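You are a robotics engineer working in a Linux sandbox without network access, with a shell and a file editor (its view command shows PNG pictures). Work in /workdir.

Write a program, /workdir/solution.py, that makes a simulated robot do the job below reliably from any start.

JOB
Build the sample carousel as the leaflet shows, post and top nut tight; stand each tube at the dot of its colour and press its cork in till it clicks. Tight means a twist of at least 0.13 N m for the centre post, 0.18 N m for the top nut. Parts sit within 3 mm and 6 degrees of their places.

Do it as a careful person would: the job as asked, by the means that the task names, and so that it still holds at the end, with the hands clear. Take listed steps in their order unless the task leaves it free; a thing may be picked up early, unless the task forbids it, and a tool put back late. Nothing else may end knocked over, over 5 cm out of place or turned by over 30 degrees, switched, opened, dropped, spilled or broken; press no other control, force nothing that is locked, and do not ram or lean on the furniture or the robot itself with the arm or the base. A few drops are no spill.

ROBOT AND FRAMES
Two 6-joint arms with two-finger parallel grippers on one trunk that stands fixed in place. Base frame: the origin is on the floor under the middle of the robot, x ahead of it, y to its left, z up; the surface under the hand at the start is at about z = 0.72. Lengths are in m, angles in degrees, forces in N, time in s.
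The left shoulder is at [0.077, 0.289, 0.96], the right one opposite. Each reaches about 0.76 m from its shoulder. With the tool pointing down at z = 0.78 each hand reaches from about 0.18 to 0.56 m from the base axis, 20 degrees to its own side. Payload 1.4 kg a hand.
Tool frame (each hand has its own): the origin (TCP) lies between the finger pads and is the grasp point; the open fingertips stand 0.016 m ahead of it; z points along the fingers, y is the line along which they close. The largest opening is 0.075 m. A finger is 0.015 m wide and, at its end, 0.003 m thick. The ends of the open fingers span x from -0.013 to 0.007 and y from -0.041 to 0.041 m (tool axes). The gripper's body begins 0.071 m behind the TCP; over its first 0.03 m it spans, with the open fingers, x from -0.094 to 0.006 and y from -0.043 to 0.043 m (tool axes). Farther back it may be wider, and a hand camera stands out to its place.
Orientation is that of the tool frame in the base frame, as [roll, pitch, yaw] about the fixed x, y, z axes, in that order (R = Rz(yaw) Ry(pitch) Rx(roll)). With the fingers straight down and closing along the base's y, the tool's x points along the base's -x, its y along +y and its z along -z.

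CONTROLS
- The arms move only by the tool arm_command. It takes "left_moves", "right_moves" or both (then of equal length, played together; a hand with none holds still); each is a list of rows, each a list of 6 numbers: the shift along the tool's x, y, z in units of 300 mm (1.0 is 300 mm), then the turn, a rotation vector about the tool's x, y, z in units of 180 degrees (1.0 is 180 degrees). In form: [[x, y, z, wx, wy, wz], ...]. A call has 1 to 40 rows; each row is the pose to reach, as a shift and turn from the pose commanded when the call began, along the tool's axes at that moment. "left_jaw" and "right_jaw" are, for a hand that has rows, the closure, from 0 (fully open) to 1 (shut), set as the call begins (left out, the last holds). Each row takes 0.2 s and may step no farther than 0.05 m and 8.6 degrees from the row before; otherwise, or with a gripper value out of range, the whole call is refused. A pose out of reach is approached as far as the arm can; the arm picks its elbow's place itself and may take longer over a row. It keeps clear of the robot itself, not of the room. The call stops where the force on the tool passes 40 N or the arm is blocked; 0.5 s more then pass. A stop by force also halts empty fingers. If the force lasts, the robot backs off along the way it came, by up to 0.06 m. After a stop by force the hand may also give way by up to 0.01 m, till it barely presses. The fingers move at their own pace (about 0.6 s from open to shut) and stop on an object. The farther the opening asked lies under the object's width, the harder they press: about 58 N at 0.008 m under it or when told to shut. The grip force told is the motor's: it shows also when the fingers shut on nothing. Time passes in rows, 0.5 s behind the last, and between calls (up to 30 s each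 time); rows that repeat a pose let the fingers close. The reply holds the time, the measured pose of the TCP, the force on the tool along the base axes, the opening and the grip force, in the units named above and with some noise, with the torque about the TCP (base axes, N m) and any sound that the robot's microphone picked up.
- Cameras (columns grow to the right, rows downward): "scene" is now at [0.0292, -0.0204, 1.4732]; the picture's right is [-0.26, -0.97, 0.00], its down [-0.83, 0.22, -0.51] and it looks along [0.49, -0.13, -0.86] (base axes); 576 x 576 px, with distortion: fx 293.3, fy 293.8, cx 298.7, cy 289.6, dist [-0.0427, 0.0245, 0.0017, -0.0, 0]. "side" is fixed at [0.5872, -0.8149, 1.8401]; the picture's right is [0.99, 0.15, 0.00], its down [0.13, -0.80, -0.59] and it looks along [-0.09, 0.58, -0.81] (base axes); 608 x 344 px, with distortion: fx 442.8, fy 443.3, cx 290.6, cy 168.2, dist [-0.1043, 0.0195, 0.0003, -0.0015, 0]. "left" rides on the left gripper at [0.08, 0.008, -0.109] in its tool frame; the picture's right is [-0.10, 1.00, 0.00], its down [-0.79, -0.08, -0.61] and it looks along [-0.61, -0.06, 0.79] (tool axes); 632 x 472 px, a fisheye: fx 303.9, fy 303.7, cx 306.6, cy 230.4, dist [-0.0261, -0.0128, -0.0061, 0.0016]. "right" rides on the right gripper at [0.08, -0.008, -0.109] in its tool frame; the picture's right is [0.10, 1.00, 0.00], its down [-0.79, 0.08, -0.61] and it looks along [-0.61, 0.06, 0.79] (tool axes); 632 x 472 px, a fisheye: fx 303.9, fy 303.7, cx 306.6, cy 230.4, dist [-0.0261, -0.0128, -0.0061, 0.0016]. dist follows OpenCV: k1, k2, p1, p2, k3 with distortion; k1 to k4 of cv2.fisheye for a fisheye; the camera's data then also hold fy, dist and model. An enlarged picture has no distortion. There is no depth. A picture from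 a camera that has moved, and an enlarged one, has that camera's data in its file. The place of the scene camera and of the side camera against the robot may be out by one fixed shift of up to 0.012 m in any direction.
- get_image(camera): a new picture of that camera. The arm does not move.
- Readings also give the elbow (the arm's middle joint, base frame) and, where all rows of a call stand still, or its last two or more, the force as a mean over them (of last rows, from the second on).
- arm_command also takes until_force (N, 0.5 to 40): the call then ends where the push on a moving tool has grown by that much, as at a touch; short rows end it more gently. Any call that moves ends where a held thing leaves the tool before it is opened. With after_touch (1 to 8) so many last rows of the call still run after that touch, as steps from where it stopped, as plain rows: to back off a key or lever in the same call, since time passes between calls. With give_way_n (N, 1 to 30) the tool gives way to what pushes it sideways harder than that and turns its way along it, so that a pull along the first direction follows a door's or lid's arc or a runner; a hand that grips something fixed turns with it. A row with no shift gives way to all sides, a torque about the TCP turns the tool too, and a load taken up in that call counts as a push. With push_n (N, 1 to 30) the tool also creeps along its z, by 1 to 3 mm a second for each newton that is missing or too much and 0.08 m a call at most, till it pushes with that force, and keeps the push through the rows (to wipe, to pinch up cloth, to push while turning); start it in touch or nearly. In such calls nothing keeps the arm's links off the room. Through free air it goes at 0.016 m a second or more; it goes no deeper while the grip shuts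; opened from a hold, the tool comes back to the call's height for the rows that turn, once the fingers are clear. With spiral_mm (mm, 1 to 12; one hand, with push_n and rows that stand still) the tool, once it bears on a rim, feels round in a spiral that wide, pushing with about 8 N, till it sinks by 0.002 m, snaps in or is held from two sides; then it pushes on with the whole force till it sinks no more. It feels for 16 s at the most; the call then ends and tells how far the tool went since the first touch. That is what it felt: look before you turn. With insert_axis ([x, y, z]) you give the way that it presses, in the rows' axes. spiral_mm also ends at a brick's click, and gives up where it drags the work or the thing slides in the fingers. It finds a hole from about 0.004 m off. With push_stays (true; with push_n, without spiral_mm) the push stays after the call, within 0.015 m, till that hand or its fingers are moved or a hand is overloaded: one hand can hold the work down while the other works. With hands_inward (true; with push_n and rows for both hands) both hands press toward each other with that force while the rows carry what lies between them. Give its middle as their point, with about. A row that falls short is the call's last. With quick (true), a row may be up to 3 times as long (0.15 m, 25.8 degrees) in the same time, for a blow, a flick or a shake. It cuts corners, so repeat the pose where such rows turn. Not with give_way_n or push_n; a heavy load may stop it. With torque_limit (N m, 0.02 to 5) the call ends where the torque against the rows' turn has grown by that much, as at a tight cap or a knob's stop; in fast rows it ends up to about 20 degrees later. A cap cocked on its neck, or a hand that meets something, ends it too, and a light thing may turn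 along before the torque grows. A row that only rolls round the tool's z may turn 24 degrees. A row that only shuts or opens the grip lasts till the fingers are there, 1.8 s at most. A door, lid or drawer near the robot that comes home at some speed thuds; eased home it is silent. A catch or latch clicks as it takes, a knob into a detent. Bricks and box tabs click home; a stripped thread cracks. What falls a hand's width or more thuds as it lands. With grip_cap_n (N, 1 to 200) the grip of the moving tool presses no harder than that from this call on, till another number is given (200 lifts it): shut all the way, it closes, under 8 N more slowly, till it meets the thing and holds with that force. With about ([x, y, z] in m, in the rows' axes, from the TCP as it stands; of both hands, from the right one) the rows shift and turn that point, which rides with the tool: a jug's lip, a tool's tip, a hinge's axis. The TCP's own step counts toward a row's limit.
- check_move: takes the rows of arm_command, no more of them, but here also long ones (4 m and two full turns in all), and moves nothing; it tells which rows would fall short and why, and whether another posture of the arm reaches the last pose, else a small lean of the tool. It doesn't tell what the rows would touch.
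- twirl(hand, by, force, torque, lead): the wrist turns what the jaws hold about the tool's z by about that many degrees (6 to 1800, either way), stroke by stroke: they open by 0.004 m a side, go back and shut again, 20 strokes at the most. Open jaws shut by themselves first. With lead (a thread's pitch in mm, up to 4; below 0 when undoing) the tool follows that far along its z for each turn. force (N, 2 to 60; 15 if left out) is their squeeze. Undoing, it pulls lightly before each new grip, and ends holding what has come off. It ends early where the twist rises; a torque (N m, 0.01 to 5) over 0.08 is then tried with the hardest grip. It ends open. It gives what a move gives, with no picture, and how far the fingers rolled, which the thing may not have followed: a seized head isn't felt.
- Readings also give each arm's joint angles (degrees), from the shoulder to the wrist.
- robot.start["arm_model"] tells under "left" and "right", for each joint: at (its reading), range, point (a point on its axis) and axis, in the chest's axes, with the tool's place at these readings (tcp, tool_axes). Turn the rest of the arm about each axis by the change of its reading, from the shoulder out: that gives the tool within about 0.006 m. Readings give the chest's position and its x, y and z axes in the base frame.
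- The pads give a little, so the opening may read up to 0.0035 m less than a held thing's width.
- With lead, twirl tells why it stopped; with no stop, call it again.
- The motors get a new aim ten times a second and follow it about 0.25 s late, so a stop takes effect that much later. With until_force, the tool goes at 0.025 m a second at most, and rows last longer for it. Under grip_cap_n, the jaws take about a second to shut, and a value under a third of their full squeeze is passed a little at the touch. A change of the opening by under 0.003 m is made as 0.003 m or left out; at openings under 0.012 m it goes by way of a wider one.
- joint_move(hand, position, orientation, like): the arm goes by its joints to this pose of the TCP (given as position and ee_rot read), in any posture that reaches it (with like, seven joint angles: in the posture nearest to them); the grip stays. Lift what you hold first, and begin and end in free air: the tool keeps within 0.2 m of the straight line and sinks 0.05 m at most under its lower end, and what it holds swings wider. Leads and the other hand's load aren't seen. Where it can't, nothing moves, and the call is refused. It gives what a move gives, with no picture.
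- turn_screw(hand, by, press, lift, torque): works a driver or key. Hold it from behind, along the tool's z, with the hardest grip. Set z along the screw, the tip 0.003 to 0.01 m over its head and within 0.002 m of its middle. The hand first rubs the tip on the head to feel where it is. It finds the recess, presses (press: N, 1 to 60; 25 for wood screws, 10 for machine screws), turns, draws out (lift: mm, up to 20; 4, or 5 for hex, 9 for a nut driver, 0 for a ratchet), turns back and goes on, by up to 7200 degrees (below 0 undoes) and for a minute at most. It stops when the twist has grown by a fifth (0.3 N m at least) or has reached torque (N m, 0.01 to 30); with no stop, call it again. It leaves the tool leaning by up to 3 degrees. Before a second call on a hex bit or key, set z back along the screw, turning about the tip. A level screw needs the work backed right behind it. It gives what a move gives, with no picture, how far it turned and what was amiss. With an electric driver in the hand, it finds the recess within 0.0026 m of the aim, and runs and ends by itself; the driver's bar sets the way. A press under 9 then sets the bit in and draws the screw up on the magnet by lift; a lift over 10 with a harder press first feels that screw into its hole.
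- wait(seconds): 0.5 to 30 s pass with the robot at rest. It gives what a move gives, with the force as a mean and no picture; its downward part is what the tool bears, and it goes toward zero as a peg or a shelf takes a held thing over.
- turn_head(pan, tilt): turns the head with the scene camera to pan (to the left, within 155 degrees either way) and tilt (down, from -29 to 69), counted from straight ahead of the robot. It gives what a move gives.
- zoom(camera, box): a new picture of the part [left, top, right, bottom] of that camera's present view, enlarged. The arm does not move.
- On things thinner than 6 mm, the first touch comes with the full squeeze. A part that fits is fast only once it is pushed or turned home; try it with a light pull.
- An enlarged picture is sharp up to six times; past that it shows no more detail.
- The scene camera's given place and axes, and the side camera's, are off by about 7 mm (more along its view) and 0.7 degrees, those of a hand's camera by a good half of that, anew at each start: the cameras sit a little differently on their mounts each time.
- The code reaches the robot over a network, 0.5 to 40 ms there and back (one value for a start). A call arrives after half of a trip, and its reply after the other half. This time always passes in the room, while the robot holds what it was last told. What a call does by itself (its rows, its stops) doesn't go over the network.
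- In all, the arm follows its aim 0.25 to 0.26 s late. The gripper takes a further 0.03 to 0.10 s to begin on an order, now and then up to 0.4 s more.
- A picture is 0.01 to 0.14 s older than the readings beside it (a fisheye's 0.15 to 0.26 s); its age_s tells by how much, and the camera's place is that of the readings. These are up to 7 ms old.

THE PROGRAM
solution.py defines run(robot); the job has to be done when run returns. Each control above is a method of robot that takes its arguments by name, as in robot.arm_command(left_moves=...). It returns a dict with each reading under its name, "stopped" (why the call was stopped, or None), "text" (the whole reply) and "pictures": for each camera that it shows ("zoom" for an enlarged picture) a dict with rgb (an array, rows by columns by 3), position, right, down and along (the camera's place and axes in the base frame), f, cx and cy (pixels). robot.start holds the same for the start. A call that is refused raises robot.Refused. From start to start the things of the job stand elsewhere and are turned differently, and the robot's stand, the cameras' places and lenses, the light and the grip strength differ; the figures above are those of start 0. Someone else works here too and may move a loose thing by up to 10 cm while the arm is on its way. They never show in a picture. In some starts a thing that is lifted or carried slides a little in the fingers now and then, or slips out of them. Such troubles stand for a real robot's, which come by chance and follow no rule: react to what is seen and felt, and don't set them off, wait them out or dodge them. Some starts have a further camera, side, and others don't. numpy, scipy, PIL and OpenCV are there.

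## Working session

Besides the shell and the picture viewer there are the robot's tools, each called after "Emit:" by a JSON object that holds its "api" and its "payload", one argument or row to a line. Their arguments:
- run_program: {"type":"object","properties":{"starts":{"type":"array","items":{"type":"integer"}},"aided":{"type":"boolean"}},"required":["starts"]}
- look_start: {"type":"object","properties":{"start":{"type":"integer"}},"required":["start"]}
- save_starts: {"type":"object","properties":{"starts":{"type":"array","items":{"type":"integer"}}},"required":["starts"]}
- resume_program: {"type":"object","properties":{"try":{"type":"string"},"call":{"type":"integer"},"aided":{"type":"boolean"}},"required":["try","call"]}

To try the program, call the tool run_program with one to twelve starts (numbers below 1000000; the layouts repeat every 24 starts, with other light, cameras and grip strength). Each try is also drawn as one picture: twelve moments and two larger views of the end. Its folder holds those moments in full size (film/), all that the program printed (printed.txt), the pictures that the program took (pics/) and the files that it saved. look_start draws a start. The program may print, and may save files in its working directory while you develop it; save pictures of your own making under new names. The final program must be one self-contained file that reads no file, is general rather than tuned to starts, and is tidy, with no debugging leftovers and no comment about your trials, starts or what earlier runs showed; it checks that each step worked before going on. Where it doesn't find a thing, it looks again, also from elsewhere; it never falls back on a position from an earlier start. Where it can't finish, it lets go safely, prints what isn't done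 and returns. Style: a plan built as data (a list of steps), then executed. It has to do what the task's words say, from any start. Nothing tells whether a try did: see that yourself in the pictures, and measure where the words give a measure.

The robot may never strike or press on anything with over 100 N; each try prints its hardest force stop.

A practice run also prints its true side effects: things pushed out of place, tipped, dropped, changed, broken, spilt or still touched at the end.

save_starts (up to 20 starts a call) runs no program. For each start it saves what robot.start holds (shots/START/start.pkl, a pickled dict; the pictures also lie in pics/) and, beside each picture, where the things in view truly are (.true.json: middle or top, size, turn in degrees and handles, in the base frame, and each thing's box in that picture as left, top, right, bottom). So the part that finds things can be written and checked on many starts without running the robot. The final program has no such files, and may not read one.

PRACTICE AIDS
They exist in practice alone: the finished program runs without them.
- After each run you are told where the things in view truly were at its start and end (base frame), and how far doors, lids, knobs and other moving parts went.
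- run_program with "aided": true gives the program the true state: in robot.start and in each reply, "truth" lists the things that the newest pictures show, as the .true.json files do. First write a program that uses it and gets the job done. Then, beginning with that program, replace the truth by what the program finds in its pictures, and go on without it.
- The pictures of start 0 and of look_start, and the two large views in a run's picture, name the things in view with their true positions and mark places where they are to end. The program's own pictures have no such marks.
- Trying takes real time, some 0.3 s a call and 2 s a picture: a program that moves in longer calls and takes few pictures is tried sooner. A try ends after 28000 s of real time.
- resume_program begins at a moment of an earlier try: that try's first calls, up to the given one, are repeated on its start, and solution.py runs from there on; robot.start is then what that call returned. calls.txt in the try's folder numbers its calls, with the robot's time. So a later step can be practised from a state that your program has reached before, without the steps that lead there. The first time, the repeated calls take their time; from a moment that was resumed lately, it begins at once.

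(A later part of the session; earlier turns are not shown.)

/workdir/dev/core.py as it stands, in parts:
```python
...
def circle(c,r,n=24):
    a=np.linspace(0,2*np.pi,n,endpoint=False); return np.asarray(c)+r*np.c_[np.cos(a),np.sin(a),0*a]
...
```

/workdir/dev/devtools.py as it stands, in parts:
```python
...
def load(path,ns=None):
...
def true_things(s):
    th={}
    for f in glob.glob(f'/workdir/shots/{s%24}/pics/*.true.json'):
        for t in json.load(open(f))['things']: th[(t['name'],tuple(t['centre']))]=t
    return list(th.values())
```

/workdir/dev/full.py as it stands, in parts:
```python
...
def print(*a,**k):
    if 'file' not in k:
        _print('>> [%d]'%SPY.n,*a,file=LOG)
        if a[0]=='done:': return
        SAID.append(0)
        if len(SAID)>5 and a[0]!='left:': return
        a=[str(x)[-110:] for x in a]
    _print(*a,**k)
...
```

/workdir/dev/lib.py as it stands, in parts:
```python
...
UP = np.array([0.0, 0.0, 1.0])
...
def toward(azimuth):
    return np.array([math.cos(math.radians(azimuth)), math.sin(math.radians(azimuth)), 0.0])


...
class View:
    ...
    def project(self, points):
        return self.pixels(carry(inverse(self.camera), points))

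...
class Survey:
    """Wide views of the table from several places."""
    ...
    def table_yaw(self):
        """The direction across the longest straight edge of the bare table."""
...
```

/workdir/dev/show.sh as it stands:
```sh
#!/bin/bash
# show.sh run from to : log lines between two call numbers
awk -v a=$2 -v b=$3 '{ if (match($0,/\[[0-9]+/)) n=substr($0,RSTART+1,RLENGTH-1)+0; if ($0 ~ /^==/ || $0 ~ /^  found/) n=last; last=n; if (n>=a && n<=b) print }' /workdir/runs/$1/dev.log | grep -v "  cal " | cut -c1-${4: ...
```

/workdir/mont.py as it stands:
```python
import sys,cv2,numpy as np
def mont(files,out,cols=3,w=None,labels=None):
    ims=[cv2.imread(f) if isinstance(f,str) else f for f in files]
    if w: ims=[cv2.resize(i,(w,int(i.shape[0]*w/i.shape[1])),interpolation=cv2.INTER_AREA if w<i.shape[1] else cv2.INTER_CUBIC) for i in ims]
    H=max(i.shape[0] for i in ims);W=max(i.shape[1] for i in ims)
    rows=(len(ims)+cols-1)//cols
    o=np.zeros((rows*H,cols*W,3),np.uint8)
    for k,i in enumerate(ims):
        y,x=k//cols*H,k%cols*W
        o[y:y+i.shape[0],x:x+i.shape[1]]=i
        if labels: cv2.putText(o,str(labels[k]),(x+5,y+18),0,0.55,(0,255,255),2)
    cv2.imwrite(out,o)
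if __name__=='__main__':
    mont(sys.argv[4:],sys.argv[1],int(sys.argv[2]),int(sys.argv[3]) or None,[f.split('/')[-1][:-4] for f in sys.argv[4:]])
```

View /workdir/runs/025_start26/film.png

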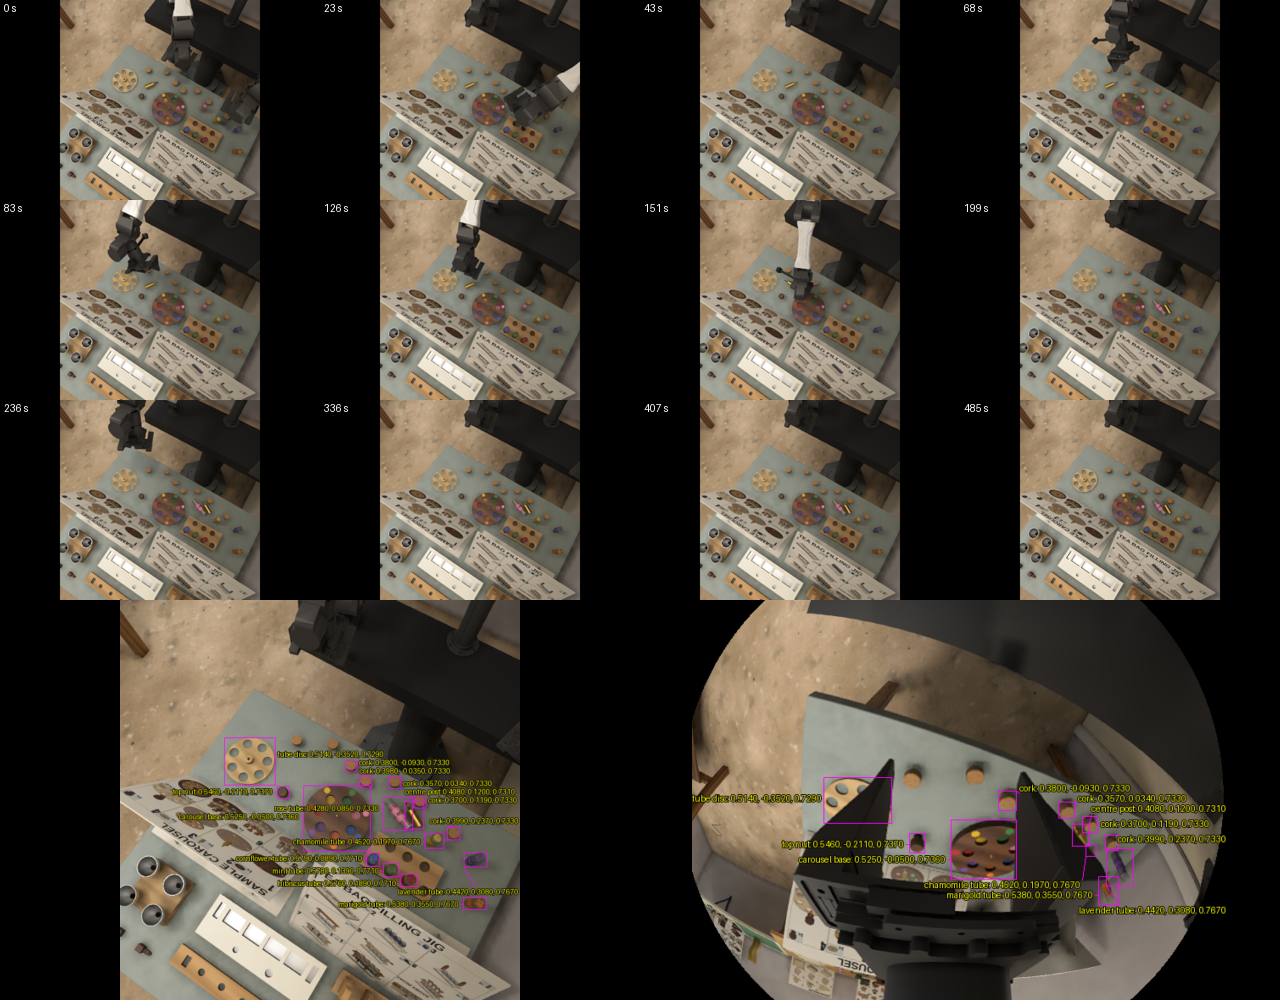

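```bash
cd /workdir; python3 mont.py v/m.png 3 520 runs/025_start26/ov/0090* runs/025_start26/ov/0093* runs/025_start26/ov/0099*; grep -h "POST_recog" runs/02[45]_*/dev.log | cut -c1-120 | head -50
```

```text
  [89] fit POST_recog 0.63 at [ 417.5 -261.1  731.4] moved [-0.5 -1.2 -0.9 -0.6 -0.   0. ]
  [92] fit POST_recog 0.71 at [ 417.6 -258.2  730.7] moved [ 0.7 -0.2 -2.8  0.  -0.1  0. ]
  [111] fit POST_recog 0.62 at [ 316.  -144.6  730.1] moved [ 0.2  3.8  2.9  0.3  0.2 -0. ]
  [131] fit POST_recog 0.70 at [303.6 -70.5 721.7] moved [ 1.9  2.8  1.7 -0.3  0.   0. ]
  [91] fit POST_recog 0.66 at [ 509.7 -140.9  729.4] moved [  1.7   1.2  49.1 179.2   0.   -0.3]
  [94] fit POST_recog 0.67 at [ 508.5 -141.8  726.6] moved [ 2.8 -0.4  1.5 -0.  -0.  -0. ]
  [97] fit POST_recog 0.67 at [ 508.6 -140.1  728.5] moved [-1.9 -1.  -1.3 -0.2  0.   0. ]
  [117] fit POST_recog 0.69 at [ 388.3 -142.2  730.8] moved [ 0.2  0.4 -2.1  0.4  0.1  0. ]
  [137] fit POST_recog 0.71 at [364.3  70.4 720.5] moved [-3.8 -1.5  0.5  0.2 -0.1  0. ]
  [108] fit POST_recog 0.64 at [452.6  38.4 731.2] moved [-0.3 -1.8 -1.4 -2.   0.   0. ]
  [113] fit POST_recog 0.61 at [446.8  34.1 723.4] moved [ 7.9 -0.6  7.2 -0.5  0.1  0. ]
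  [159] fit POST_recog 0.64 at [452.3  37.7 731.3] moved [-0.4 -2.1 -0.6 -2.2  0.   0. ]
  [164] fit POST_recog 0.66 at [446.   33.8 723.7] moved [ 7.7 -1.2  7.3 -0.7  0.1  0. ]
  [210] fit POST_recog 0.61 at [452.2  38.2 731.5] moved [  -0.5   -0.1   46.2 -174.7    0.     0.1]
  [215] fit POST_recog 0.72 at [447.2  34.1 723.6] moved [ 7.9 -0.3  6.5 -0.3 -0.   0. ]
  [261] fit POST_recog 0.65 at [452.2  38.  731.3] moved [-0.4 -2.6 -0.5 -2.3  0.   0. ]
  [266] fit POST_recog 0.65 at [447.2  34.  723.3] moved [ 8.1 -0.3  6.4 -0.4  0.  -0. ]
  [312] fit POST_recog 0.65 at [452.   37.9 731.4] moved [  -0.4   -0.5   45.2 -174.7    0.     0.1]
  [317] fit POST_recog 0.69 at [446.7  34.4 723.1] moved [ 8.3 -0.9  6.3 -0.4 -0.  -0. ]
  [92] fit POST_recog 0.70 at [ 556.  -197.3  719.5] moved [-0.3  0.9 -0.5  0.3 -0.1  0. ]
  [95] fit POST_recog 0.76 at [ 555.7 -198.5  719. ] moved [-0.2 -1.3 -0.5 -0.  -0.1 -0. ]
  [92] fit POST_recog 0.64 at [397.8 140.  731.3] moved [-0.3 -1.  -1.   0.1  0.   0. ]
  [97] fit POST_recog 0.67 at [396.7 139.7 732.2] moved [-1.3 -0.8  0.7 -0.3  0.1  0. ]
  [116] fit POST_recog 0.61 at [246.7 -56.9 721.6] moved [-1.2  2.1  1.6  0.2  0.2  0. ]
  [90] fit POST_recog 0.58 at [ 445.5 -200.8  731.1] moved [-0.2  1.1 -6.1  3.  -0.   0. ]
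  [93] fit POST_recog 0.49 at [ 444.6 -200.9  731.9] moved [-0.9 -0.6 -0.7  0.1 -0.   0. ]
  [112] fit POST_recog 0.51 at [ 456.3 -226.1  731.9] moved [-0.9 -1.8  1.8  0.5  0.1 -0. ]
  [131] fit POST_recog -0.09 at [403.4  80.3 720.3] moved [12.7  6.1  0.3  0.   0.  -0. ]
  [132] fit POST_recog -0.11 at [399.3  93.1 720.5] moved [19.7 17.5  0.5  0.   0.   0. ]
  [178] fit POST_recog 0.63 at [428.7 150.  731.1] moved [ -0.3   0.7  49.8 179.    0.    0.2]
  [222] fit POST_recog 0.66 at [428.5 149.9 730.9] moved [ 0.4  5.9  8.7 12.6  0.1 -0. ]
  [266] fit POST_recog 0.67 at [426.8 150.8 731. ] moved [-0.1 -1.9  0.   0.2  0.  -0. ]
  [89] fit POST_recog 0.56 at [ 379.3 -280.1  731.4] moved [-0.  -2.5  0.1 -1.2 -0.  -0. ]
  [92] fit POST_recog 0.71 at [ 377.4 -281.3  731.2] moved [ 0.1 -0.6  2.1 -0.1  0.1  0. ]
  [109] fit POST_recog 0.69 at [ 238.6 -236.7  720.8] moved [-0.7 -2.9  0.8  0.1 -0.   0. ]
  [89] fit POST_recog 0.61 at [ 418.6 -260.3  731.5] moved [-0.5 -3.1 -8.3 -0.2 -0.   0. ]
  [92] fit POST_recog 0.80 at [ 417.6 -257.9  730.8] moved [ 0.2 -1.2 -2.4  0.  -0.2  0. ]
  [111] fit POST_recog 0.71 at [ 312.1 -148.   730.6] moved [0.4 5.3 0.1 0.7 0.1 0. ]
  [131] fit POST_recog 0.70 at [304.1 -68.5 722.2] moved [-0.7  1.4  2.2 -0.3  0.   0. ]
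  [90] fit POST_recog 0.63 at [ 510.4 -140.9  729.8] moved [ 1.1 -1.5  1.5 -1.2 -0.  -0. ]
  [93] fit POST_recog 0.66 at [ 508.6 -141.6  728.3] moved [ 2.6 -0.9  1.7 -0.1 -0.   0. ]
  [111] fit POST_recog 0.72 at [ 506.4 -159.7  719.4] moved [ 2.8 -2.6 -0.6 -0.2  0.2 -0. ]
  [107] fit POST_recog 0.59 at [452.2  37.6 731.1] moved [ -0.2   2.2  49.5 175.3   0.   -0. ]
  [112] fit POST_recog 0.68 at [448.5  33.2 723.7] moved [ 7.2  0.9  5.7 -0.4 -0.  -0. ]
  [131] fit POST_recog 0.61 at [248.9 -23.7 720.7] moved [-3.  -2.7  0.7  0.2  0.  -0. ]
```

View /workdir/v/m.png

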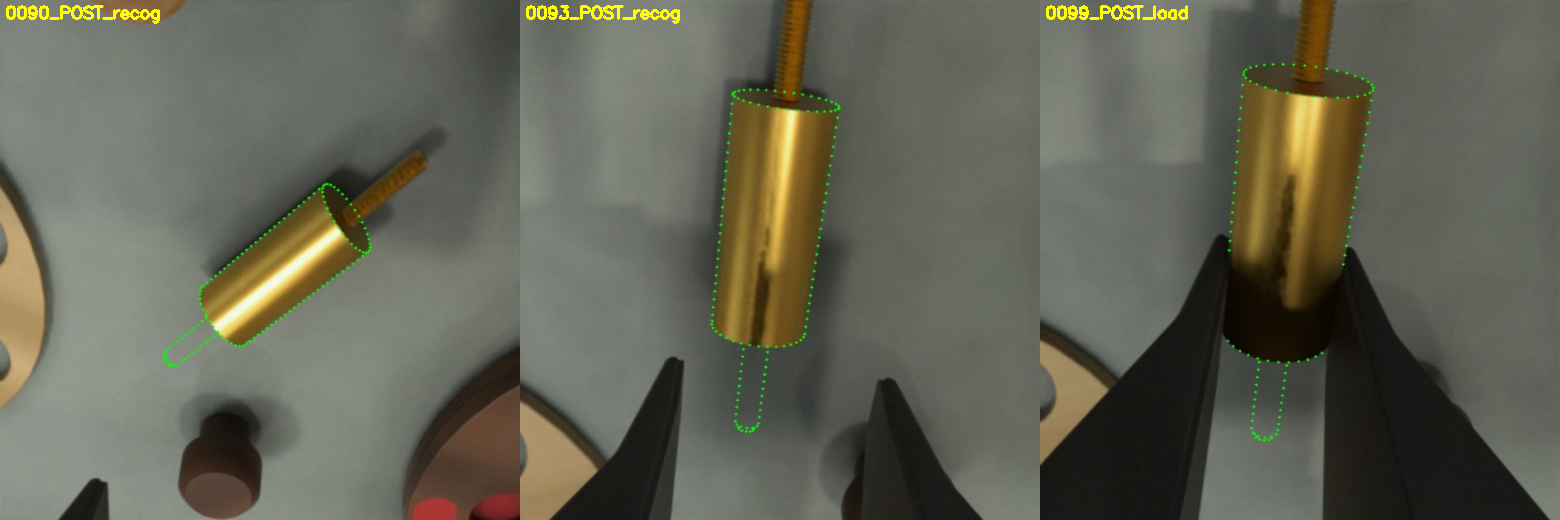

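```bash
cd /workdir; grep -n "==\|>>" runs/025_start29/dev.log | cut -c1-200 | head -40; grep "found" runs/025_start29/dev.log | cut -c1-500
```

```text
50:== make und the base: call 86, t 110, real 211, cpu 29
51:>> [86] done: make room around the base
52:== stand base's stud: call 86, t 110, real 213, cpu 30
95:>> [130] done: stand the post on the base's stud
96:== tightten the post: call 130, t 190, real 313, cpu 37
197:>> [229] done: tighten the post
198:== slidento the post: call 229, t 382, real 586, cpu 39
199:== trouble: call 229, t 382, real 587, cpu 40
200:>> [229] trouble with 'slide the disc onto the post': no grip takes the disc toward its place
220:== slidento the post: call 270, t 430, real 661, cpu 57
225:== trouble: call 276, t 450, real 677, cpu 57
226:>> [276] trouble with 'slide the disc onto the post': the right hand does not get where it should
246:== slidento the post: call 317, t 490, real 742, cpu 71
251:== trouble: call 323, t 509, real 758, cpu 71
252:>> [323] trouble with 'slide the disc onto the post': the right hand does not get where it should
272:== slidento the post: call 364, t 548, real 824, cpu 86
277:== trouble: call 370, t 567, real 841, cpu 86
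278:>> [370] trouble with 'slide the disc onto the post': the right hand does not get where it should
298:== slidento the post: call 411, t 610, real 920, cpu 103
303:== trouble: call 417, t 631, real 938, cpu 103
304:>> [417] trouble with 'slide the disc onto the post': the right hand does not get where it should
309:== end: call 423, t 637, real 945, cpu 103
310:>> [423] left: 17
  found cor 70 [303 -93], cor 69 [359 -67], cor 68 [341 -14], cor 67 [402 -34], dis 65 [ 223 -375], cor 65 [ 265 -146], cor 64 [423  56], cor 55 [ 195 -170], nut 45 [ 316 -268], blu 41 [ 626 -119], pur 37 [545 116], yel 32 [518  38], pos 31 [ 381 -282] lying, pin 22 [564 -10], red 21 [658 -13], gre 19 [617 -41], ora 18 [695  16]
  found cor 68 [358 -67], cor 67 [302 -93], cor 66 [401 -33], cor 65 [341 -15], cor 63 [421  56], cor 61 [ 264 -146], dis 61 [ 222 -375], cor 54 [ 194 -170], nut 46 [ 315 -268], blu 39 [ 623 -119], pur 35 [545 116], yel 30 [517  38], pin 25 [562  -9], gre 21 [615 -41], ora 17 [697  15], red 16 [657 -13]
  found cor 71 [360 -67], cor 70 [342 -14], cor 68 [403 -34], dis 66 [ 224 -375], cor 66 [304 -93], cor 63 [ 265 -146], cor 63 [423  56], cor 54 [ 195 -170], nut 47 [ 316 -268], blu 42 [ 626 -119], pur 37 [546 116], yel 33 [521  39], red 24 [659 -13], pin 24 [565 -10], ora 22 [697  15], gre 21 [616 -41]
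  found cor 70 [360 -67], cor 70 [342 -15], cor 68 [303 -93], cor 68 [402 -34], cor 63 [423  56], cor 63 [ 265 -146], dis 63 [ 223 -376], cor 54 [ 196 -171], nut 47 [ 316 -268], blu 40 [ 626 -119], pur 36 [546 116], yel 34 [521  40], pin 24 [564  -9], red 21 [659 -12], gre 21 [616 -41], ora 18 [696  15]
  found cor 69 [359 -67], cor 68 [341 -15], cor 66 [303 -93], cor 66 [401 -34], dis 62 [ 223 -375], cor 61 [421  56], cor 61 [ 264 -146], cor 53 [ 194 -170], nut 46 [ 315 -268], blu 40 [ 625 -119], pur 36 [545 116], yel 31 [518  38], pin 26 [562  -9], gre 21 [616 -41], red 17 [656 -13], ora 16 [697  14]
```

```bash
cd /workdir; dev/show.sh 025_start29 270 280 200; sed -n 268,280p runs/025_start29/calls.txt | cut -c1-300; cat dev/t23.py; cat dev/t22.py
```

```text
  [270] fit STACK_carou 0.88 at [ 440.  -178.6  719.9] moved [-1.1 -0.2 -0.7 -0.  -0.  -0.2]
  found cor 68 [358 -67], cor 67 [302 -93], cor 66 [401 -33], cor 65 [341 -15], cor 63 [421  56], cor 61 [ 264 -146], dis 61 [ 222 -375], cor 54 [ 194 -170], nut 46 [ 315 -268], blu 39 [ 623 -119], pu
== slidento the post: call 270, t 430, real 661, cpu 57
 [270] examine 
  [271 arm_command] !! {'right hand out of reach, approached as far as the arm can': "row 12 (row 12: the arm would meet the robot's body; short by 0.01 m and 2.0 degrees)"}
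  [273 arm_command] !! {'right hand out of reach, approached as far as the arm can': "row 1 (row 1: the arm would meet the robot's body; short by 0.007 m and 1.0 degrees)"}
  [275 arm_command] !! {'right hand out of reach, approached as far as the arm can': "row 1 (row 1: the arm would meet the robot's body; short by 0.009 m and 1.0 degrees)"}
== trouble: call 276, t 450, real 677, cpu 57
>> [276] trouble with 'slide the disc onto the post': the right hand does not get where it should
 [276] free_hand left 0.0750
 [277] free_hand right 0.0750
  [280] push 0 miss [0. 0. 0.] turn [0. 0. 0.] Fz -0.1 Tz -0.01 w 75.0
 [280] look_again 
268 429.3 s arm_command
269 430.3 s wait
270 430.3 s zoom
271 445.7 s arm_command
272 446.7 s wait
273 447.5 s arm_command
274 448.5 s wait
275 449.2 s arm_command
276 450.2 s wait
277 451.2 s wait
278 452.2 s wait
279 453.3 s arm_command
280 454.1 s arm_command
from t22 import *
def parts(W,h,P,op,ign=(),load=False):
    j=h.posture(P); B=arm_balls(h,P,j,gripper_balls(op))
    if load and h.load: B=np.r_[B,h.load.balls(P@h.load_pose)]
    c,r=B[:,:3],B[:,3]
    leeway = np.interp(c[:, 2] - TABLE, [0.02, 0.08, 0.3, 0.34], [0.025, 0.06, 0.06, 0.09])
    lim = np.maximum(W.extent + leeway[:, None], np.max([W.directions @ hand.root[:2] for hand in W.hands], axis=0)+.08)-c[:,:2]@W.directions.T-r[:,None]
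    i,d=np.unravel_index(lim.argmin(),lim.shape); o=W.parked_balls[W.other(h)]; ap=W.apart(B,ign)
    return dict(slack=h.slack(j)-1,floor=(c[:,2]-TABLE+GRAZE-r).min()*1e3,apart=ap.min()*1e3,fence=lim.min()*1e3,plate=(np.linalg.norm(c - c.clip(*SHOULDER_PLATE), axis=1) - 0.005 - r).min()*1e3,other=((np.linalg.norm(c[:,None]-o[:,:3],axis=2)-B[:,3:]-o[:,3]).min()-.02)*1e3),'dir %d z %.2f ball %d/%d j %s'%(heading(W.directions[d]),c[i,2],i,ap.argmin(),j.round())
def fmt(p): return ' '.join('%s %.0f'%kv for kv in p[0].items() if kv[1]<12)+' '+p[1]
def why(W,t,pose=None,top=6):
    pose=t.pose if pose is None else pose; out=[]
    for h in W.hands:
      for lean in LEANS:
        best=None
        for az in heading(-pose[2])+np.arange(0,360,10):
            P=GRIPS[t.shape].pose(pose,az,lean)
            if P[2,2]>-.3 or h.slack(h.joints(P))<-25: continue
            p=min((parts(W,h,Q,GRIPS[t.shape].opening,[t]) for Q in (P,shifted(P,headroom(t.shape)*UP))),key=lambda p:min(p[0].values()))
            m=min(p[0].values())
            if best is None or m>best[0]: best=(m,h.side,lean,round(az),fmt(p))
        if best: out.append(best)
    for o in sorted(out,reverse=True)[:top]: print('  ',*o[1:])
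if __name__=='__main__':
  for a in sys.argv[1:]:
    s,k=a.split(':'); W=getw(int(s)); t=W.get(k.replace('_',' ')); b=W.get('base')
    print(a,'base',b.place.round(3),k,t.place.round(3),t.pose[:3,2].round(2)); why(W,t)
"""planning only: do grips exist for all parts?"""
from devtools import *; from lib import *; import time
def truew(s):
    from t15 import kind
    class R: start=pickle.load(open(f'/workdir/shots/{s}/start.pkl','rb'))
    W=World([Hand(R,k) for k in ('left','right')]); T=true_things(s)
    for t in T:
        k=kind(t); sh=BASE if k=='base' else KINDS[k].shape
        Rm=about(UP,t['yaw']-90)
        if k=='post' and t['tilt']>45:
            Rm=about(UP,t['yaw']+FLIP)@about([0,1,0],90); P=frame(Rm,t['centre']-Rm[:,2]*.0385)
        else: P=frame(Rm,[*t['centre'][:2],t['foot_top_z'][0]])
        W.things.append(Thing(k,sh,P,k=='base'))
    b=W.get('base').place; yaw=-45 if abs(wrap(heading(W.get('disc').place-b)+90))>25 or W.get('orange tube').place[0]>.6 else 0
    rk=np.array([t.place for t in W.things if t.shape is TUBE and t.place[2]>.722])
    u=rk[:,:2]-rk[:,:2].mean(0); yaw=min((0,-45),key=lambda a:np.ptp(np.array([t.place for t in W.things])@toward(a)))
    cl=[p[:2]+.02*(i*toward(yaw)+j*toward(yaw+90))[:2] for p in rk for i in (-1,0,1) for j in(-1,0,1)]
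    W.clutter=np.c_[cl,np.full(len(cl),.014),np.full(len(cl),.752)]; W.fence(yaw)
    g=np.mgrid[0:1:.009,-.7:.8:.009].reshape(2,-1).T; D=ring(1.,0,36)[:,:2]
    W.bare=g[(g@D.T<np.max([D@t.place[:2] for t in W.things],axis=0)).all(1)]
    return W
FLIP=int(os.environ.get('FLIP',0))
def getw(s):
    if s>=100: return truew(s-100)
    W=load(f'w/{s}.pkl')
    for t in W.things: t.shape=BASE if t.kind=='base' else KINDS[t.kind].shape
    for h in W.hands: h.reply=dict(h.reply)
    return W
def at(h,pose):
    r=h.to_read(pose); h.reply[h.side+'_position']=r[:3,3]; h.reply[h.side+'_ee_rot']=Rotation.from_matrix(r[:3,:3]).as_euler('xyz',degrees=True)
def go(W,h,pose,op):
    at(W.other(h),parking(W.other(h)))
    w=W.way(h,pose,op)
    if not w and os.environ.get('WHY'):
        from t23 import parts,fmt
        print('NOWAY',h.side,'load' if h.load else '',h.pose[:3,3].round(3),fmt(parts(W,h,h.pose,op,(),True)),'->',pose[:3,3].round(3),fmt(parts(W,h,pose,op,(),True)))
    at(h,pose); return '' if w else 'NOWAY'
def sim(W,t,seat):
    out=''; lift=seat.catches[0]+.024
    for i in range(4):
        final=Station(W,t,seat.pose(W),WORKING_LEANS,lift)
        try: hold,st=next_move(W,t,final)
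        except Trouble:
            if os.environ.get('WHY'):
                from t23 import why; print('at',t.place.round(3)); why(W,t,top=3); print('seat',seat.pose(W)[:3,3].round(3)); why(W,t,seat.pose(W),top=4)
            return out+'FAIL'
        h=hold.hand; g=GRIPS[t.shape]; P=g.pose(t.pose,hold.azimuth,hold.lean)
        out+=go(W,h,shifted(P,headroom(t.shape)*UP),g.opening); h.load,h.load_pose=t,inverse(P)@t.pose; at(h,shifted(P,.04*UP))
        then=st.hold(h,hold.lean); Q=carrying(h,st.pose,then.azimuth); out+=go(W,h,shifted(Q,(lift if st is final else .03)*UP),g.width); h.load=None
        t.pose=st.pose; at(h,shifted(Q,headroom(t.shape)*UP)); out+='%s%d:%d'%(h.side[0],hold.lean,hold.mark)+('' if st is final else '>' if t.upright else '~')
        if st is final: t.placed=True; return out
    return out+'LOOP'
if __name__=='__main__':
  for s in map(int,sys.argv[1:]):
    W=getw(s); t0=time.time(); out=[]
    for h in W.hands: at(h,parking(h))
    for st in make_plan(W):
        if st.action is make_room:
            import lib
            def rl(W,t,hold,station): out.append('room %s%d:%d'%(hold.hand.side[0],hold.lean,hold.mark)); t.pose=station.pose
            lib.relay=rl; make_room(W); continue
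        k=st.action.keywords
        try:
            if st.action.func is set_in_place: out.append(k['kind'][:3]+' '+sim(W,W.get(k['kind']),SEATS[k['kind']]))
            elif st.action.func is tighten: h,arc=longest_stroke(W,W.get(k['kind'])); out.append('[%s%d %d]'%(h.side[0],round(math.degrees(math.acos(-arc[0][2,2]))),10*len(arc)-10))
            else:
                if not W.loose('cork'): W.things.append(Thing('cork',CORK,spare)); W.loose('cork')
                spare=min(W.loose('cork'),key=lambda t:length(t.place-W.get('base').place)).pose if len(W.loose('cork'))>2 else spare
                c=max([t for t in W.things if t.kind=='cork' and not t.placed],key=lambda t:length(t.place-W.get('base').place)); out.append(sim(W,c,cork_seat(k['tube'])))
        except Trouble as e: out.append('TROUBLE %s'%e)
    print(s,' '.join(out),'bare %d'%len(W.bare),'%.0fs'%(time.time()-t0),flush=True)
```

View /workdir/runs/025_start29/film.png

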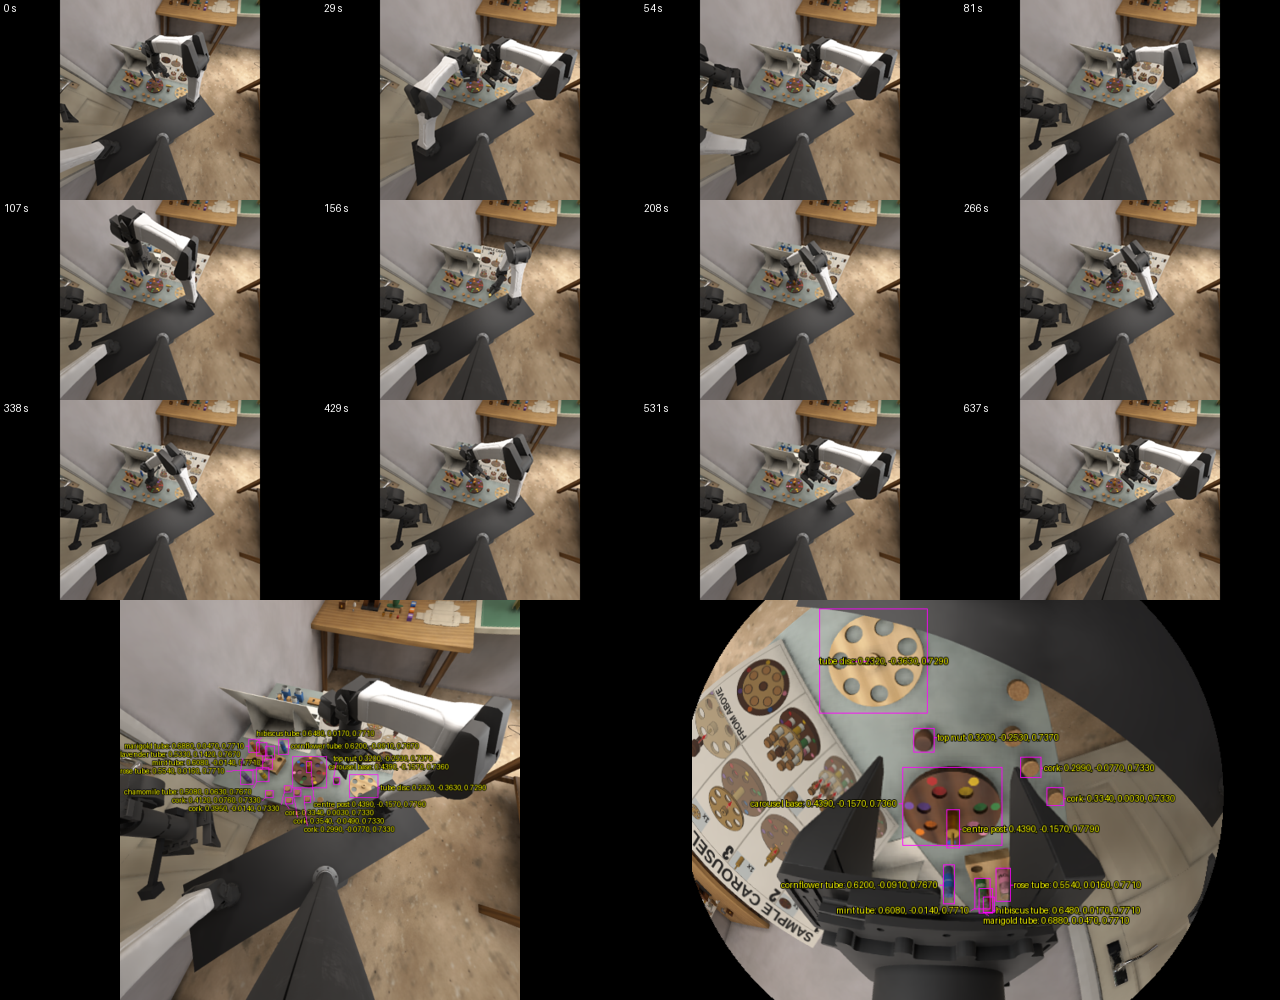

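```bash
cd /workdir; grep "  cal " runs/025_start29/dev.log | cut -c1-200; for s in 25 26 29 48 51 57; do echo $s; grep -m1 "STACK" runs/025_start$s/dev.log | cut -c1-100; python3 - <<E
import sys; sys.path.insert(0,'dev')
from devtools import *
print([t['centre'] for t in true_things($s) if 'base' in t['name']])
E
done; cat dev/t26.py
```

```text
  cal left [39. 47. 45. 70. 65. -3.] pred [  3.  -68.9 -17.2  -1.8  -4.    0.8] miss 0.1
  cal left [ 55.  11. 113.  19.  96. -46.] pred [ 0.6 -6.9 -6.4 -1.3 -1.1  0.4] miss 0.2
  cal left [ 53.  39.  72.  46. 102.  68.] pred [  3.9 -11.4   0.3  -0.8  -0.    0.1] miss 1.5
  cal left [ 51.  59.  30.  77.  86. -70.] pred [-1.6 -1.1  0.7  0.1  0.2  0.1] miss 1.9
  cal left [ 30.  36.  75.  52.  59. -55.] pred [ 1.4 -0.4 -1.6  0.2 -0.1 -0.1] miss 1.9
  cal left [ 46.  13. 108.  22.  89.  45.] pred [-1.5  0.5  0.5  0.1 -0.1 -0. ] miss 1.9
  cal left [ 40.  15. 109.  25.  74. -75.] pred [ 0.4  0.2 -0.8  0.1 -0.1 -0. ] miss 2.1
  cal left [  9.  -9. 110.  77.  93.   7.] pred [ 6.5 -3.  -5.8  0.2 -0.8 -0.2] miss 6.7
  cal left [ 7.  1. 91. 75. 94.  5.] pred [-0.2 -2.  -4.2  0.2 -0.6  0.1] miss 6.3
  cal left [ 13.  20.  69.  81.  88. -18.] pred [ 0.9  0.6 -1.2  0.1 -0.3 -0.1] miss 6.1
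  cal left [37. 18. 82. 81. 96. 35.] pred [ 0.9  0.4  1.3 -0.  -0.2 -0.2] miss 5.8
  cal right [25. 36. 67. 73. 99. 17.] pred [18.9 -1.4  0.7 -1.3  0.5 -2.1] miss 5.8
  cal right [ 43. -28. 142.  35. 117.  90.] pred [ 4.1 -0.  -1.5  0.1  0.2 -0.3] miss 5.8
  cal right [ 31. -42. 151.  30.  98. -38.] pred [ 0.9 -4.1  2.3 -0.2 -0.1 -0.1] miss 5.8
  cal right [  4.  -2. 124.  31.  74.  21.] pred [ 2.8  3.  -0.7 -0.1 -0.2 -0.1] miss 5.8
  cal right [ 58.  23.  91.  72. 129. 104.] pred [-1.5 -0.9  2.3  0.2  0.2 -0. ] miss 5.8
  cal right [ 16.  -4. 110.  54.  82. -70.] pred [ 0.5 -0.5 -0.3 -0.1  0.1 -0.1] miss 5.8
  cal right [ 61.   4. 117.  51. 130.  31.] pred [-0.3 -2.1  0.5 -0.   0.1 -0. ] miss 5.8
  cal right [ 14.  -8. 106.  75.  92.  14.] pred [ 1.7 -0.2 -0.  -0.  -0.2 -0. ] miss 5.8
  cal right [11.  1. 89. 71. 92. 11.] pred [-1.6 -0.6 -1.2  0.   0.  -0.1] miss 5.8
  cal right [ 16.  20.  66.  77.  86. -13.] pred [ 1.1 -1.8  0.4  0.  -0.   0.2] miss 5.8
  cal right [42. 18. 80. 78. 95. 42.] pred [-0.1 -1.7 -0.1 -0.1 -0.2  0.1] miss 5.8
25
  [128] fit STACK_carou 0.92 at [492.7  21.7 718.9] moved [-0.7  0.4 -1.1  0.2  0.1  0.1]
[[0.494, 0.028, 0.736]]
26
  [173] fit STACK_carou 0.88 at [527.2 -55.1 720.4] moved [-0.9  2.3  0.4 -0.   0.  -0.2]
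[[0.525, -0.05, 0.736]]
29
  [119] fit STACK_carou 0.88 at [ 441.4 -182.   721.2] moved [-0.8  2.4  1.2  0.1 -0.  -0.2]
[[0.442, -0.159, 0.736]]
48
  [143] fit STACK_carou 0.92 at [ 463.4 -144.6  721.3] moved [-0.2  1.8  1.3  0.   0.  -0.1]
[[0.472, -0.131, 0.736]]
51
  [122] fit STACK_carou 0.89 at [468.4 -11.  721.6] moved [-1.9 -1.1  1.6 -0.   0.1  0. ]
[[0.475, 0.0, 0.736]]
57
  [142] fit STACK_carou 0.88 at [359.3 151.4 720.6] moved [ 2.1 -0.6  0.6 -0.  -0.1 -0.1]
[[0.375, 0.15, 0.736]]
from devtools import *; from lib import *
from scipy.optimize import least_squares
sets=load('calsets.pkl')
def torques(h,j,com):
    L=h.links(j); p=carry(L[-1],com)
    out=[]
    for i,(T,ax) in enumerate(zip(L,JOINT_AXES)):
        t=np.cross(p-T[:3,3],-9.81*UP)@(T[:3,:3]@ax)
        out.append(t)
    return np.array(out)
def run(name,b,extra,com=(-.044,0,-.12),show=False):
    class R: start=b['start']
    H={k:Hand(R,k) for k in ('left','right')}
    S=[(H[s],r,seen) for s,r,seen in b['sight'] if H[s].joints(r)[2]>40]
    cal=Calibration(list(H.values()),b['base'])
    for h,r,seen in S: cal.add(h,r,seen)
    rows=[];miss=[]
    for h,r,seen in S:
        A,cam=cal.effect(h,r); m=twist_of(inverse(cam@seen)@cal.base)/cal.NOISE
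        j=h.joints(r); tq=torques(h,j,com); first=42*(h.side=='right')
        col=lambda i:A[:,first+6*i+3:first+6*i+6]@JOINT_AXES[i]
        E=[]
        for kind,i,sig in extra:
            v=col(i)*(np.tanh(tq[i]/.02) if kind=='b' else tq[i])*math.radians(sig)
            E+= [v*(h.side=='left'),v*(h.side=='right')]
        rows.append(np.c_[A*cal.DOUBT,np.array(E).reshape(-1,6).T]); miss.append(m+A@cal.state)
    A=np.concatenate(rows); m=np.concatenate(miss); C=A@A.T+np.eye(len(m))
    x=A.T@np.linalg.solve(C,m); ev=m@np.linalg.solve(C,m)+np.linalg.slogdet(C)[1]
    res=(m-A@x).reshape(-1,6)
    if show: print(name,(x[90:]*np.repeat([e[2] for e in extra],2)).round(2),np.linalg.norm(res,axis=1).max().round(1))
    return ev
if __name__=='__main__':
  for extra in ([],[('b',3,.5)],[('b',4,.5)],[('b',5,.5)],[('c',3,.5)],[('c',4,.5)],[('c',1,.1)],[('c',2,.2)],[('b',1,.5)],[('b',3,.5),('b',4,.5),('b',5,.5)]):
    print(extra,np.array([run(n,b,extra) for n,b in sets]).round())
  for n,b in sets: run(n,b,[('b',3,.5),('b',4,.5),('b',5,.5),('c',3,.5),('c',2,.2)],show=True)
```

```bash
cd /workdir; dev/show.sh 025_start57 496 512 260; echo ...; dev/show.sh 025_start57 549 560 260;  echo ...; dev/show.sh 025_start57 596 612 260; ls runs/025_start57/st | tr '\n' ' '
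```

```text
  [496] push 0 miss [ 0.4 -0.5  0.4] turn [-0.1  0.2 -0. ] Fz 1.0 Tz -0.02 w 23.8
 [496] let_go 
  [498] push 0 miss [-0.7 -0.1 -2.5] turn [0.1 0.3 0.1] Fz -0.9 Tz -0.04 w 35.7
  [500] fit STACK_carou 0.77 at [353.4 156.7 720.4] moved [-0.7  0.3  1.1 -0.1 -0.2 -0.1]
  [500] fit TUBE_on_ca 0.49 at [302.8 145.  729.6] moved [-0.2  0.  -0.6  0.2 -0.8 -0. ]
>> [500] done: stand the yellow tube at its dot
== stande at its dot: call 500, t 849, real 1245, cpu 58
 [500] pick blue tube at [399 312 722] axis [-0.  0.  1.]: left lean 0 az 368 mark 15
  [502] moved left to [398 312 856] off 3.7 mm 0.6 deg F [-1. -0.  0.] w 35.7 cpu 0.0
  [503] fit TUBE_recog 0.66 at [396.2 311.  723.3] moved [-2.5 -0.5  1.3  0.2 -0.1 -0. ]
  [504] push 0 miss [19.5  0.5 17.2] turn [ 0.1 -5.  -0.1] Fz 4.4 Tz 0.01 w 35.7
  [505] push 0 miss [23.1  0.5 18.6] turn [ 0.1 -6.2 -0.1] Fz 8.6 Tz 0.00 w 35.7
  [506] push 0 miss [22.2  0.2 13.1] turn [ 0.3 -5.6  0.2] Fz 10.8 Tz -0.03 w 35.7
  [507 arm_command] !! {'stopped': 'stopped in row 3 (left hand): the arm was blocked (forearm on something outside); the commanded pose is now the measured one', 'stopped in row 3 (left hand)': 'the arm was blocked (forearm on something outside); the commande
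== trouble: call 507, t 860, real 1252, cpu 58
>> [507] trouble with 'stand the blue tube at its dot': the left hand: stopped in row 3 (left hand): the arm was blocked (forearm on something outside); the commanded pose is now the measured one
 [507] free_hand left 0.0357
  [510] push 0 miss [ -9.1   0.3 -11.9] turn [-0.2  3.3  0.1] Fz -2.7 Tz 0.04 w 43.8
 [510] free_hand right 0.0328
 [511] look_again 
...
  [550] moved left to [396 311 856] off 0.9 mm 0.4 deg F [-3.  0. -0.] w 36.0 cpu 0.0
  [551] fit TUBE_recog 0.63 at [395.8 311.1 723.5] moved [-0.4  0.1  1.6  0.  -0.   0. ]
  [552] push 0 miss [18.6  0.7 16.3] turn [ 0.1 -5.   0.3] Fz 4.4 Tz 0.04 w 36.0
  [553] push 0 miss [24.9  0.5 16.7] turn [ 0.1 -6.5 -0.1] Fz 7.1 Tz -0.02 w 36.0
  [554] push 0 miss [23.9  1.7 13.7] turn [ 0.3 -6.1 -0.3] Fz 10.8 Tz 0.04 w 36.0
  [555 arm_command] !! {'stopped': 'stopped in row 3 (left hand): the arm was blocked (forearm on something outside); the commanded pose is now the measured one', 'stopped in row 3 (left hand)': 'the arm was blocked (forearm on something outside); the commande
== trouble: call 555, t 939, real 1345, cpu 78
>> [555] trouble with 'stand the blue tube at its dot': the left hand: stopped in row 3 (left hand): the arm was blocked (forearm on something outside); the commanded pose is now the measured one
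 [555] free_hand left 0.0360
  [558] push 0 miss [ -8.3  -0.5 -11.9] turn [-0.2  3.3 -0. ] Fz -0.6 Tz -0.05 w 43.8
 [558] free_hand right 0.0751
 [559] look_again 
...
  [596] fit STACK_carou 0.80 at [353.5 156.8 720.2] moved [-0.  -0.   0.1 -0.  -0.2 -0. ]
  found cor 66 [229  61], cor 59 [281 269], cor 59 [226 228], cor 55 [192 -95], cor 53 [194 289], cor 52 [270 322], cor 42 [229 450], ora 31 [271 585], blu 30 [399 311], red 19 [398 411], gre 17 [398 361], pur 15 [331 514]
== stande at its dot: call 596, t 982, real 1402, cpu 94
 [596] pick green tube at [398 361 723] axis [-0.01 -0.    1.  ]: left lean 16 az 14 mark 15
  [598] moved left to [395 360 856] off 3.8 mm 0.4 deg F [-1. -0. -0.] w 36.0 cpu 0.0
  [599] fit TUBE_recog 0.55 at [396.2 361.5 722.9] moved [-2.3  0.6  0.2  0.3  0.   0. ]
  [600] push 0 miss [2.3 0.4 1.8] turn [ 0.2 -0.1  0.3] Fz 0.5 Tz -0.04 w 36.0
  [601] push 0 miss [ 0.2 -0.1 -0.7] turn [ 0.   0.1 -0.1] Fz 1.0 Tz -0.06 w 36.0
  [602] closed w 23.8 g 28
  [603] push 0 miss [-2.5 -0.2 -4.5] turn [-0.2  0.5  0.1] Fz -0.9 Tz 0.01 w 23.8
  [605] fit TUBE_load 0.66 at [391.9 361.1 759.8] moved [-0.5  0.2  0.2 -0.6 -0.3 -0. ]
  [607] moved left to [311 189 906] off 3.1 mm 0.6 deg F [ 0. -0. -0.] w 23.8 cpu 0.1
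  [608] fit TUBE_load 0.58 at [314.7 189.2 823.8] moved [ 0.1 -0.  -0.1  0.  -0.   0. ]
  [609] fit STACK_carou 0.81 at [353.8 157.9 719.7] moved [ 0.5 -1.1 -0.5 -0.1 -0.3  0.2]
  [610] push 0 miss [-0.6  0.2  0.2] turn [ 0.1 -0.  -0. ] Fz 0.1 Tz 0.01 w 23.8
 [610] work_in catch 0.0666 az 204
  [611] push 0 miss [ 0.1 -0.4  1.3] turn [ 0.1 -0.1 -0. ] Fz 0.0 Tz 0.02 w 23.8
  [612] push 2 miss [-0.5 -0.3 -1.9] turn [0.1 0.5 0.2] Fz 0.9 Tz -0.01 w 23.8
 [612] work_in catch 0.0100 az 204
0083_make_und_the_base.pkl 0104_stand_base's_stud.pkl 0153_tightten_the_post.pkl 0238_slidento_the_post.pkl 0262_set_t_on_the_post.pkl 0286_tight_the_top_nut.pkl 0446_stande_at_its_dot.pkl 0474_stande_at_its_dot.pkl 0500_stande_at_its_dot.pkl 0507_trouble.pkl 0548_stande_at_its_dot.pkl 0555_trouble.pkl 0596_stande_at_its_dot.pkl 0622_stande_at_its_dot.pkl 0651_stande_at_its_dot.pkl 0677_stande_at_its_dot.pkl 0703_stande_at_its_dot.pkl 0729_presshe_pink_tube.pkl 0755_press_yellow_tube.pkl 0805_presshe_blue_tube.pkl 0849_presse_green_tube.pkl 0875_press_purple_tube.pkl 0904_press_orange_tube.pkl 0939_trouble.pkl 0987_press_orange_tube.pkl 1015_pressthe_red_tube.pkl 1050_end.pkl 
```

View /workdir/runs/025_start57/film.png

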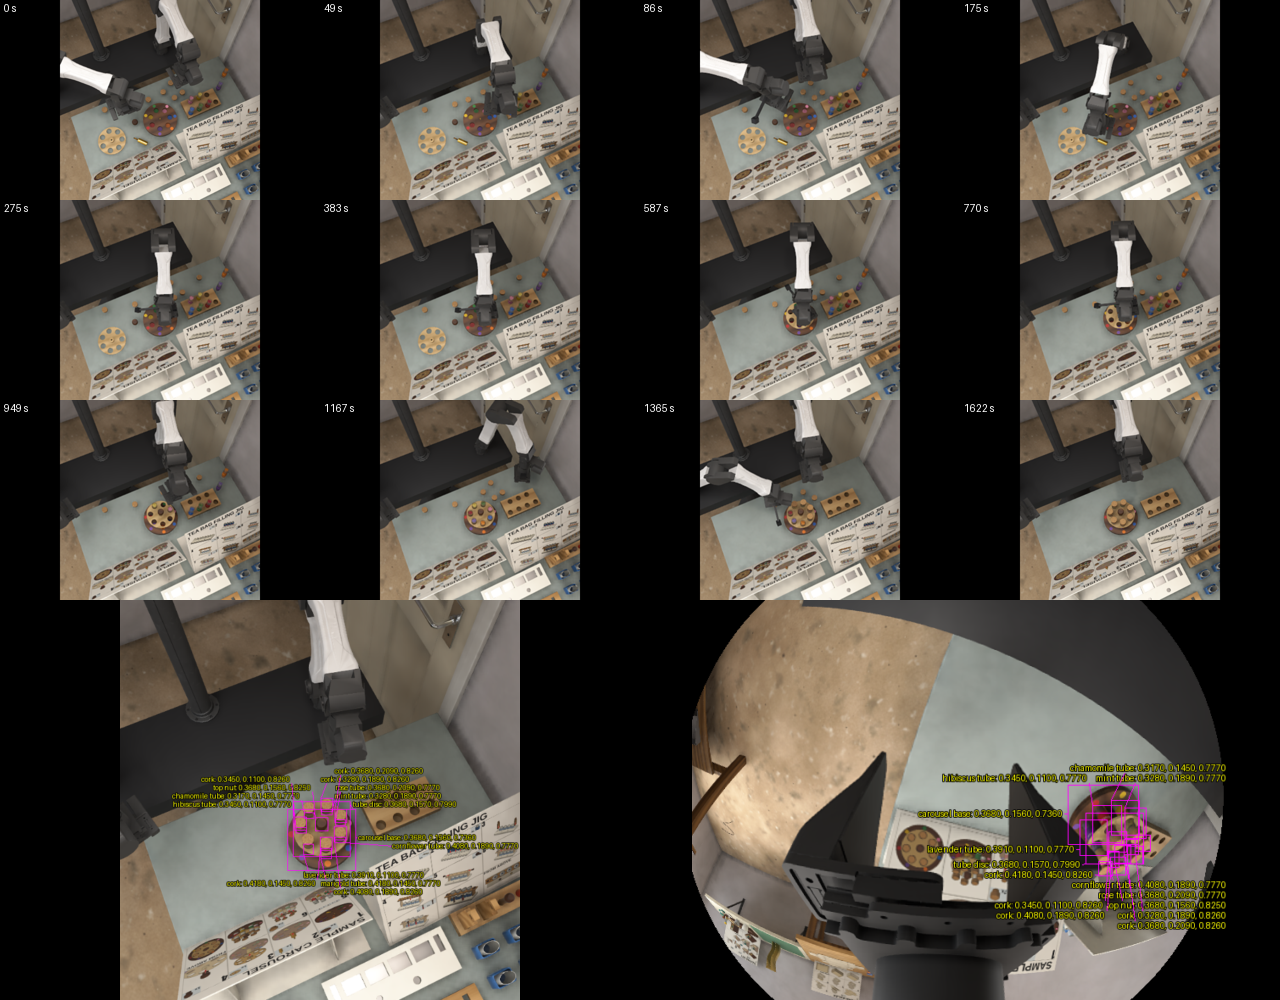

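```bash
cd /workdir/dev; cat > t30.py <<'E'
from devtools import *; from lib import *
d=load(sys.argv[1]); V=d['views']; b=d['base'][:3,3]
S=Survey(V,d['base']); yaw=S.table_yaw(); print('yaw',yaw,'base',b)
ims=[]
for v in V:
    im=v.rgb[...,::-1].copy()
    for back,z,c in ((0.15,1.0,(0,255,0)),(0.12,1.04,(0,0,255))):
        P=np.array([b*[1,1,0]+back*toward(yaw)+s*toward(yaw+90)+z*UP for s in np.arange(0,.5,.02)])
        for u in v.project(P): cv2.circle(im,tuple(u.round().astype(int).tolist()),2,c,-1)
    ims.append(im)
cv2.imwrite('/workdir/v/m.png',np.vstack([np.hstack(ims[0:3]),np.hstack(ims[3:5]+ims[8:9])]))
E
python3 t30.py ../runs/025_start57/sv/0083.pkl
```

```text
yaw 0 base [0.3613 0.1508 0.72  ]
```

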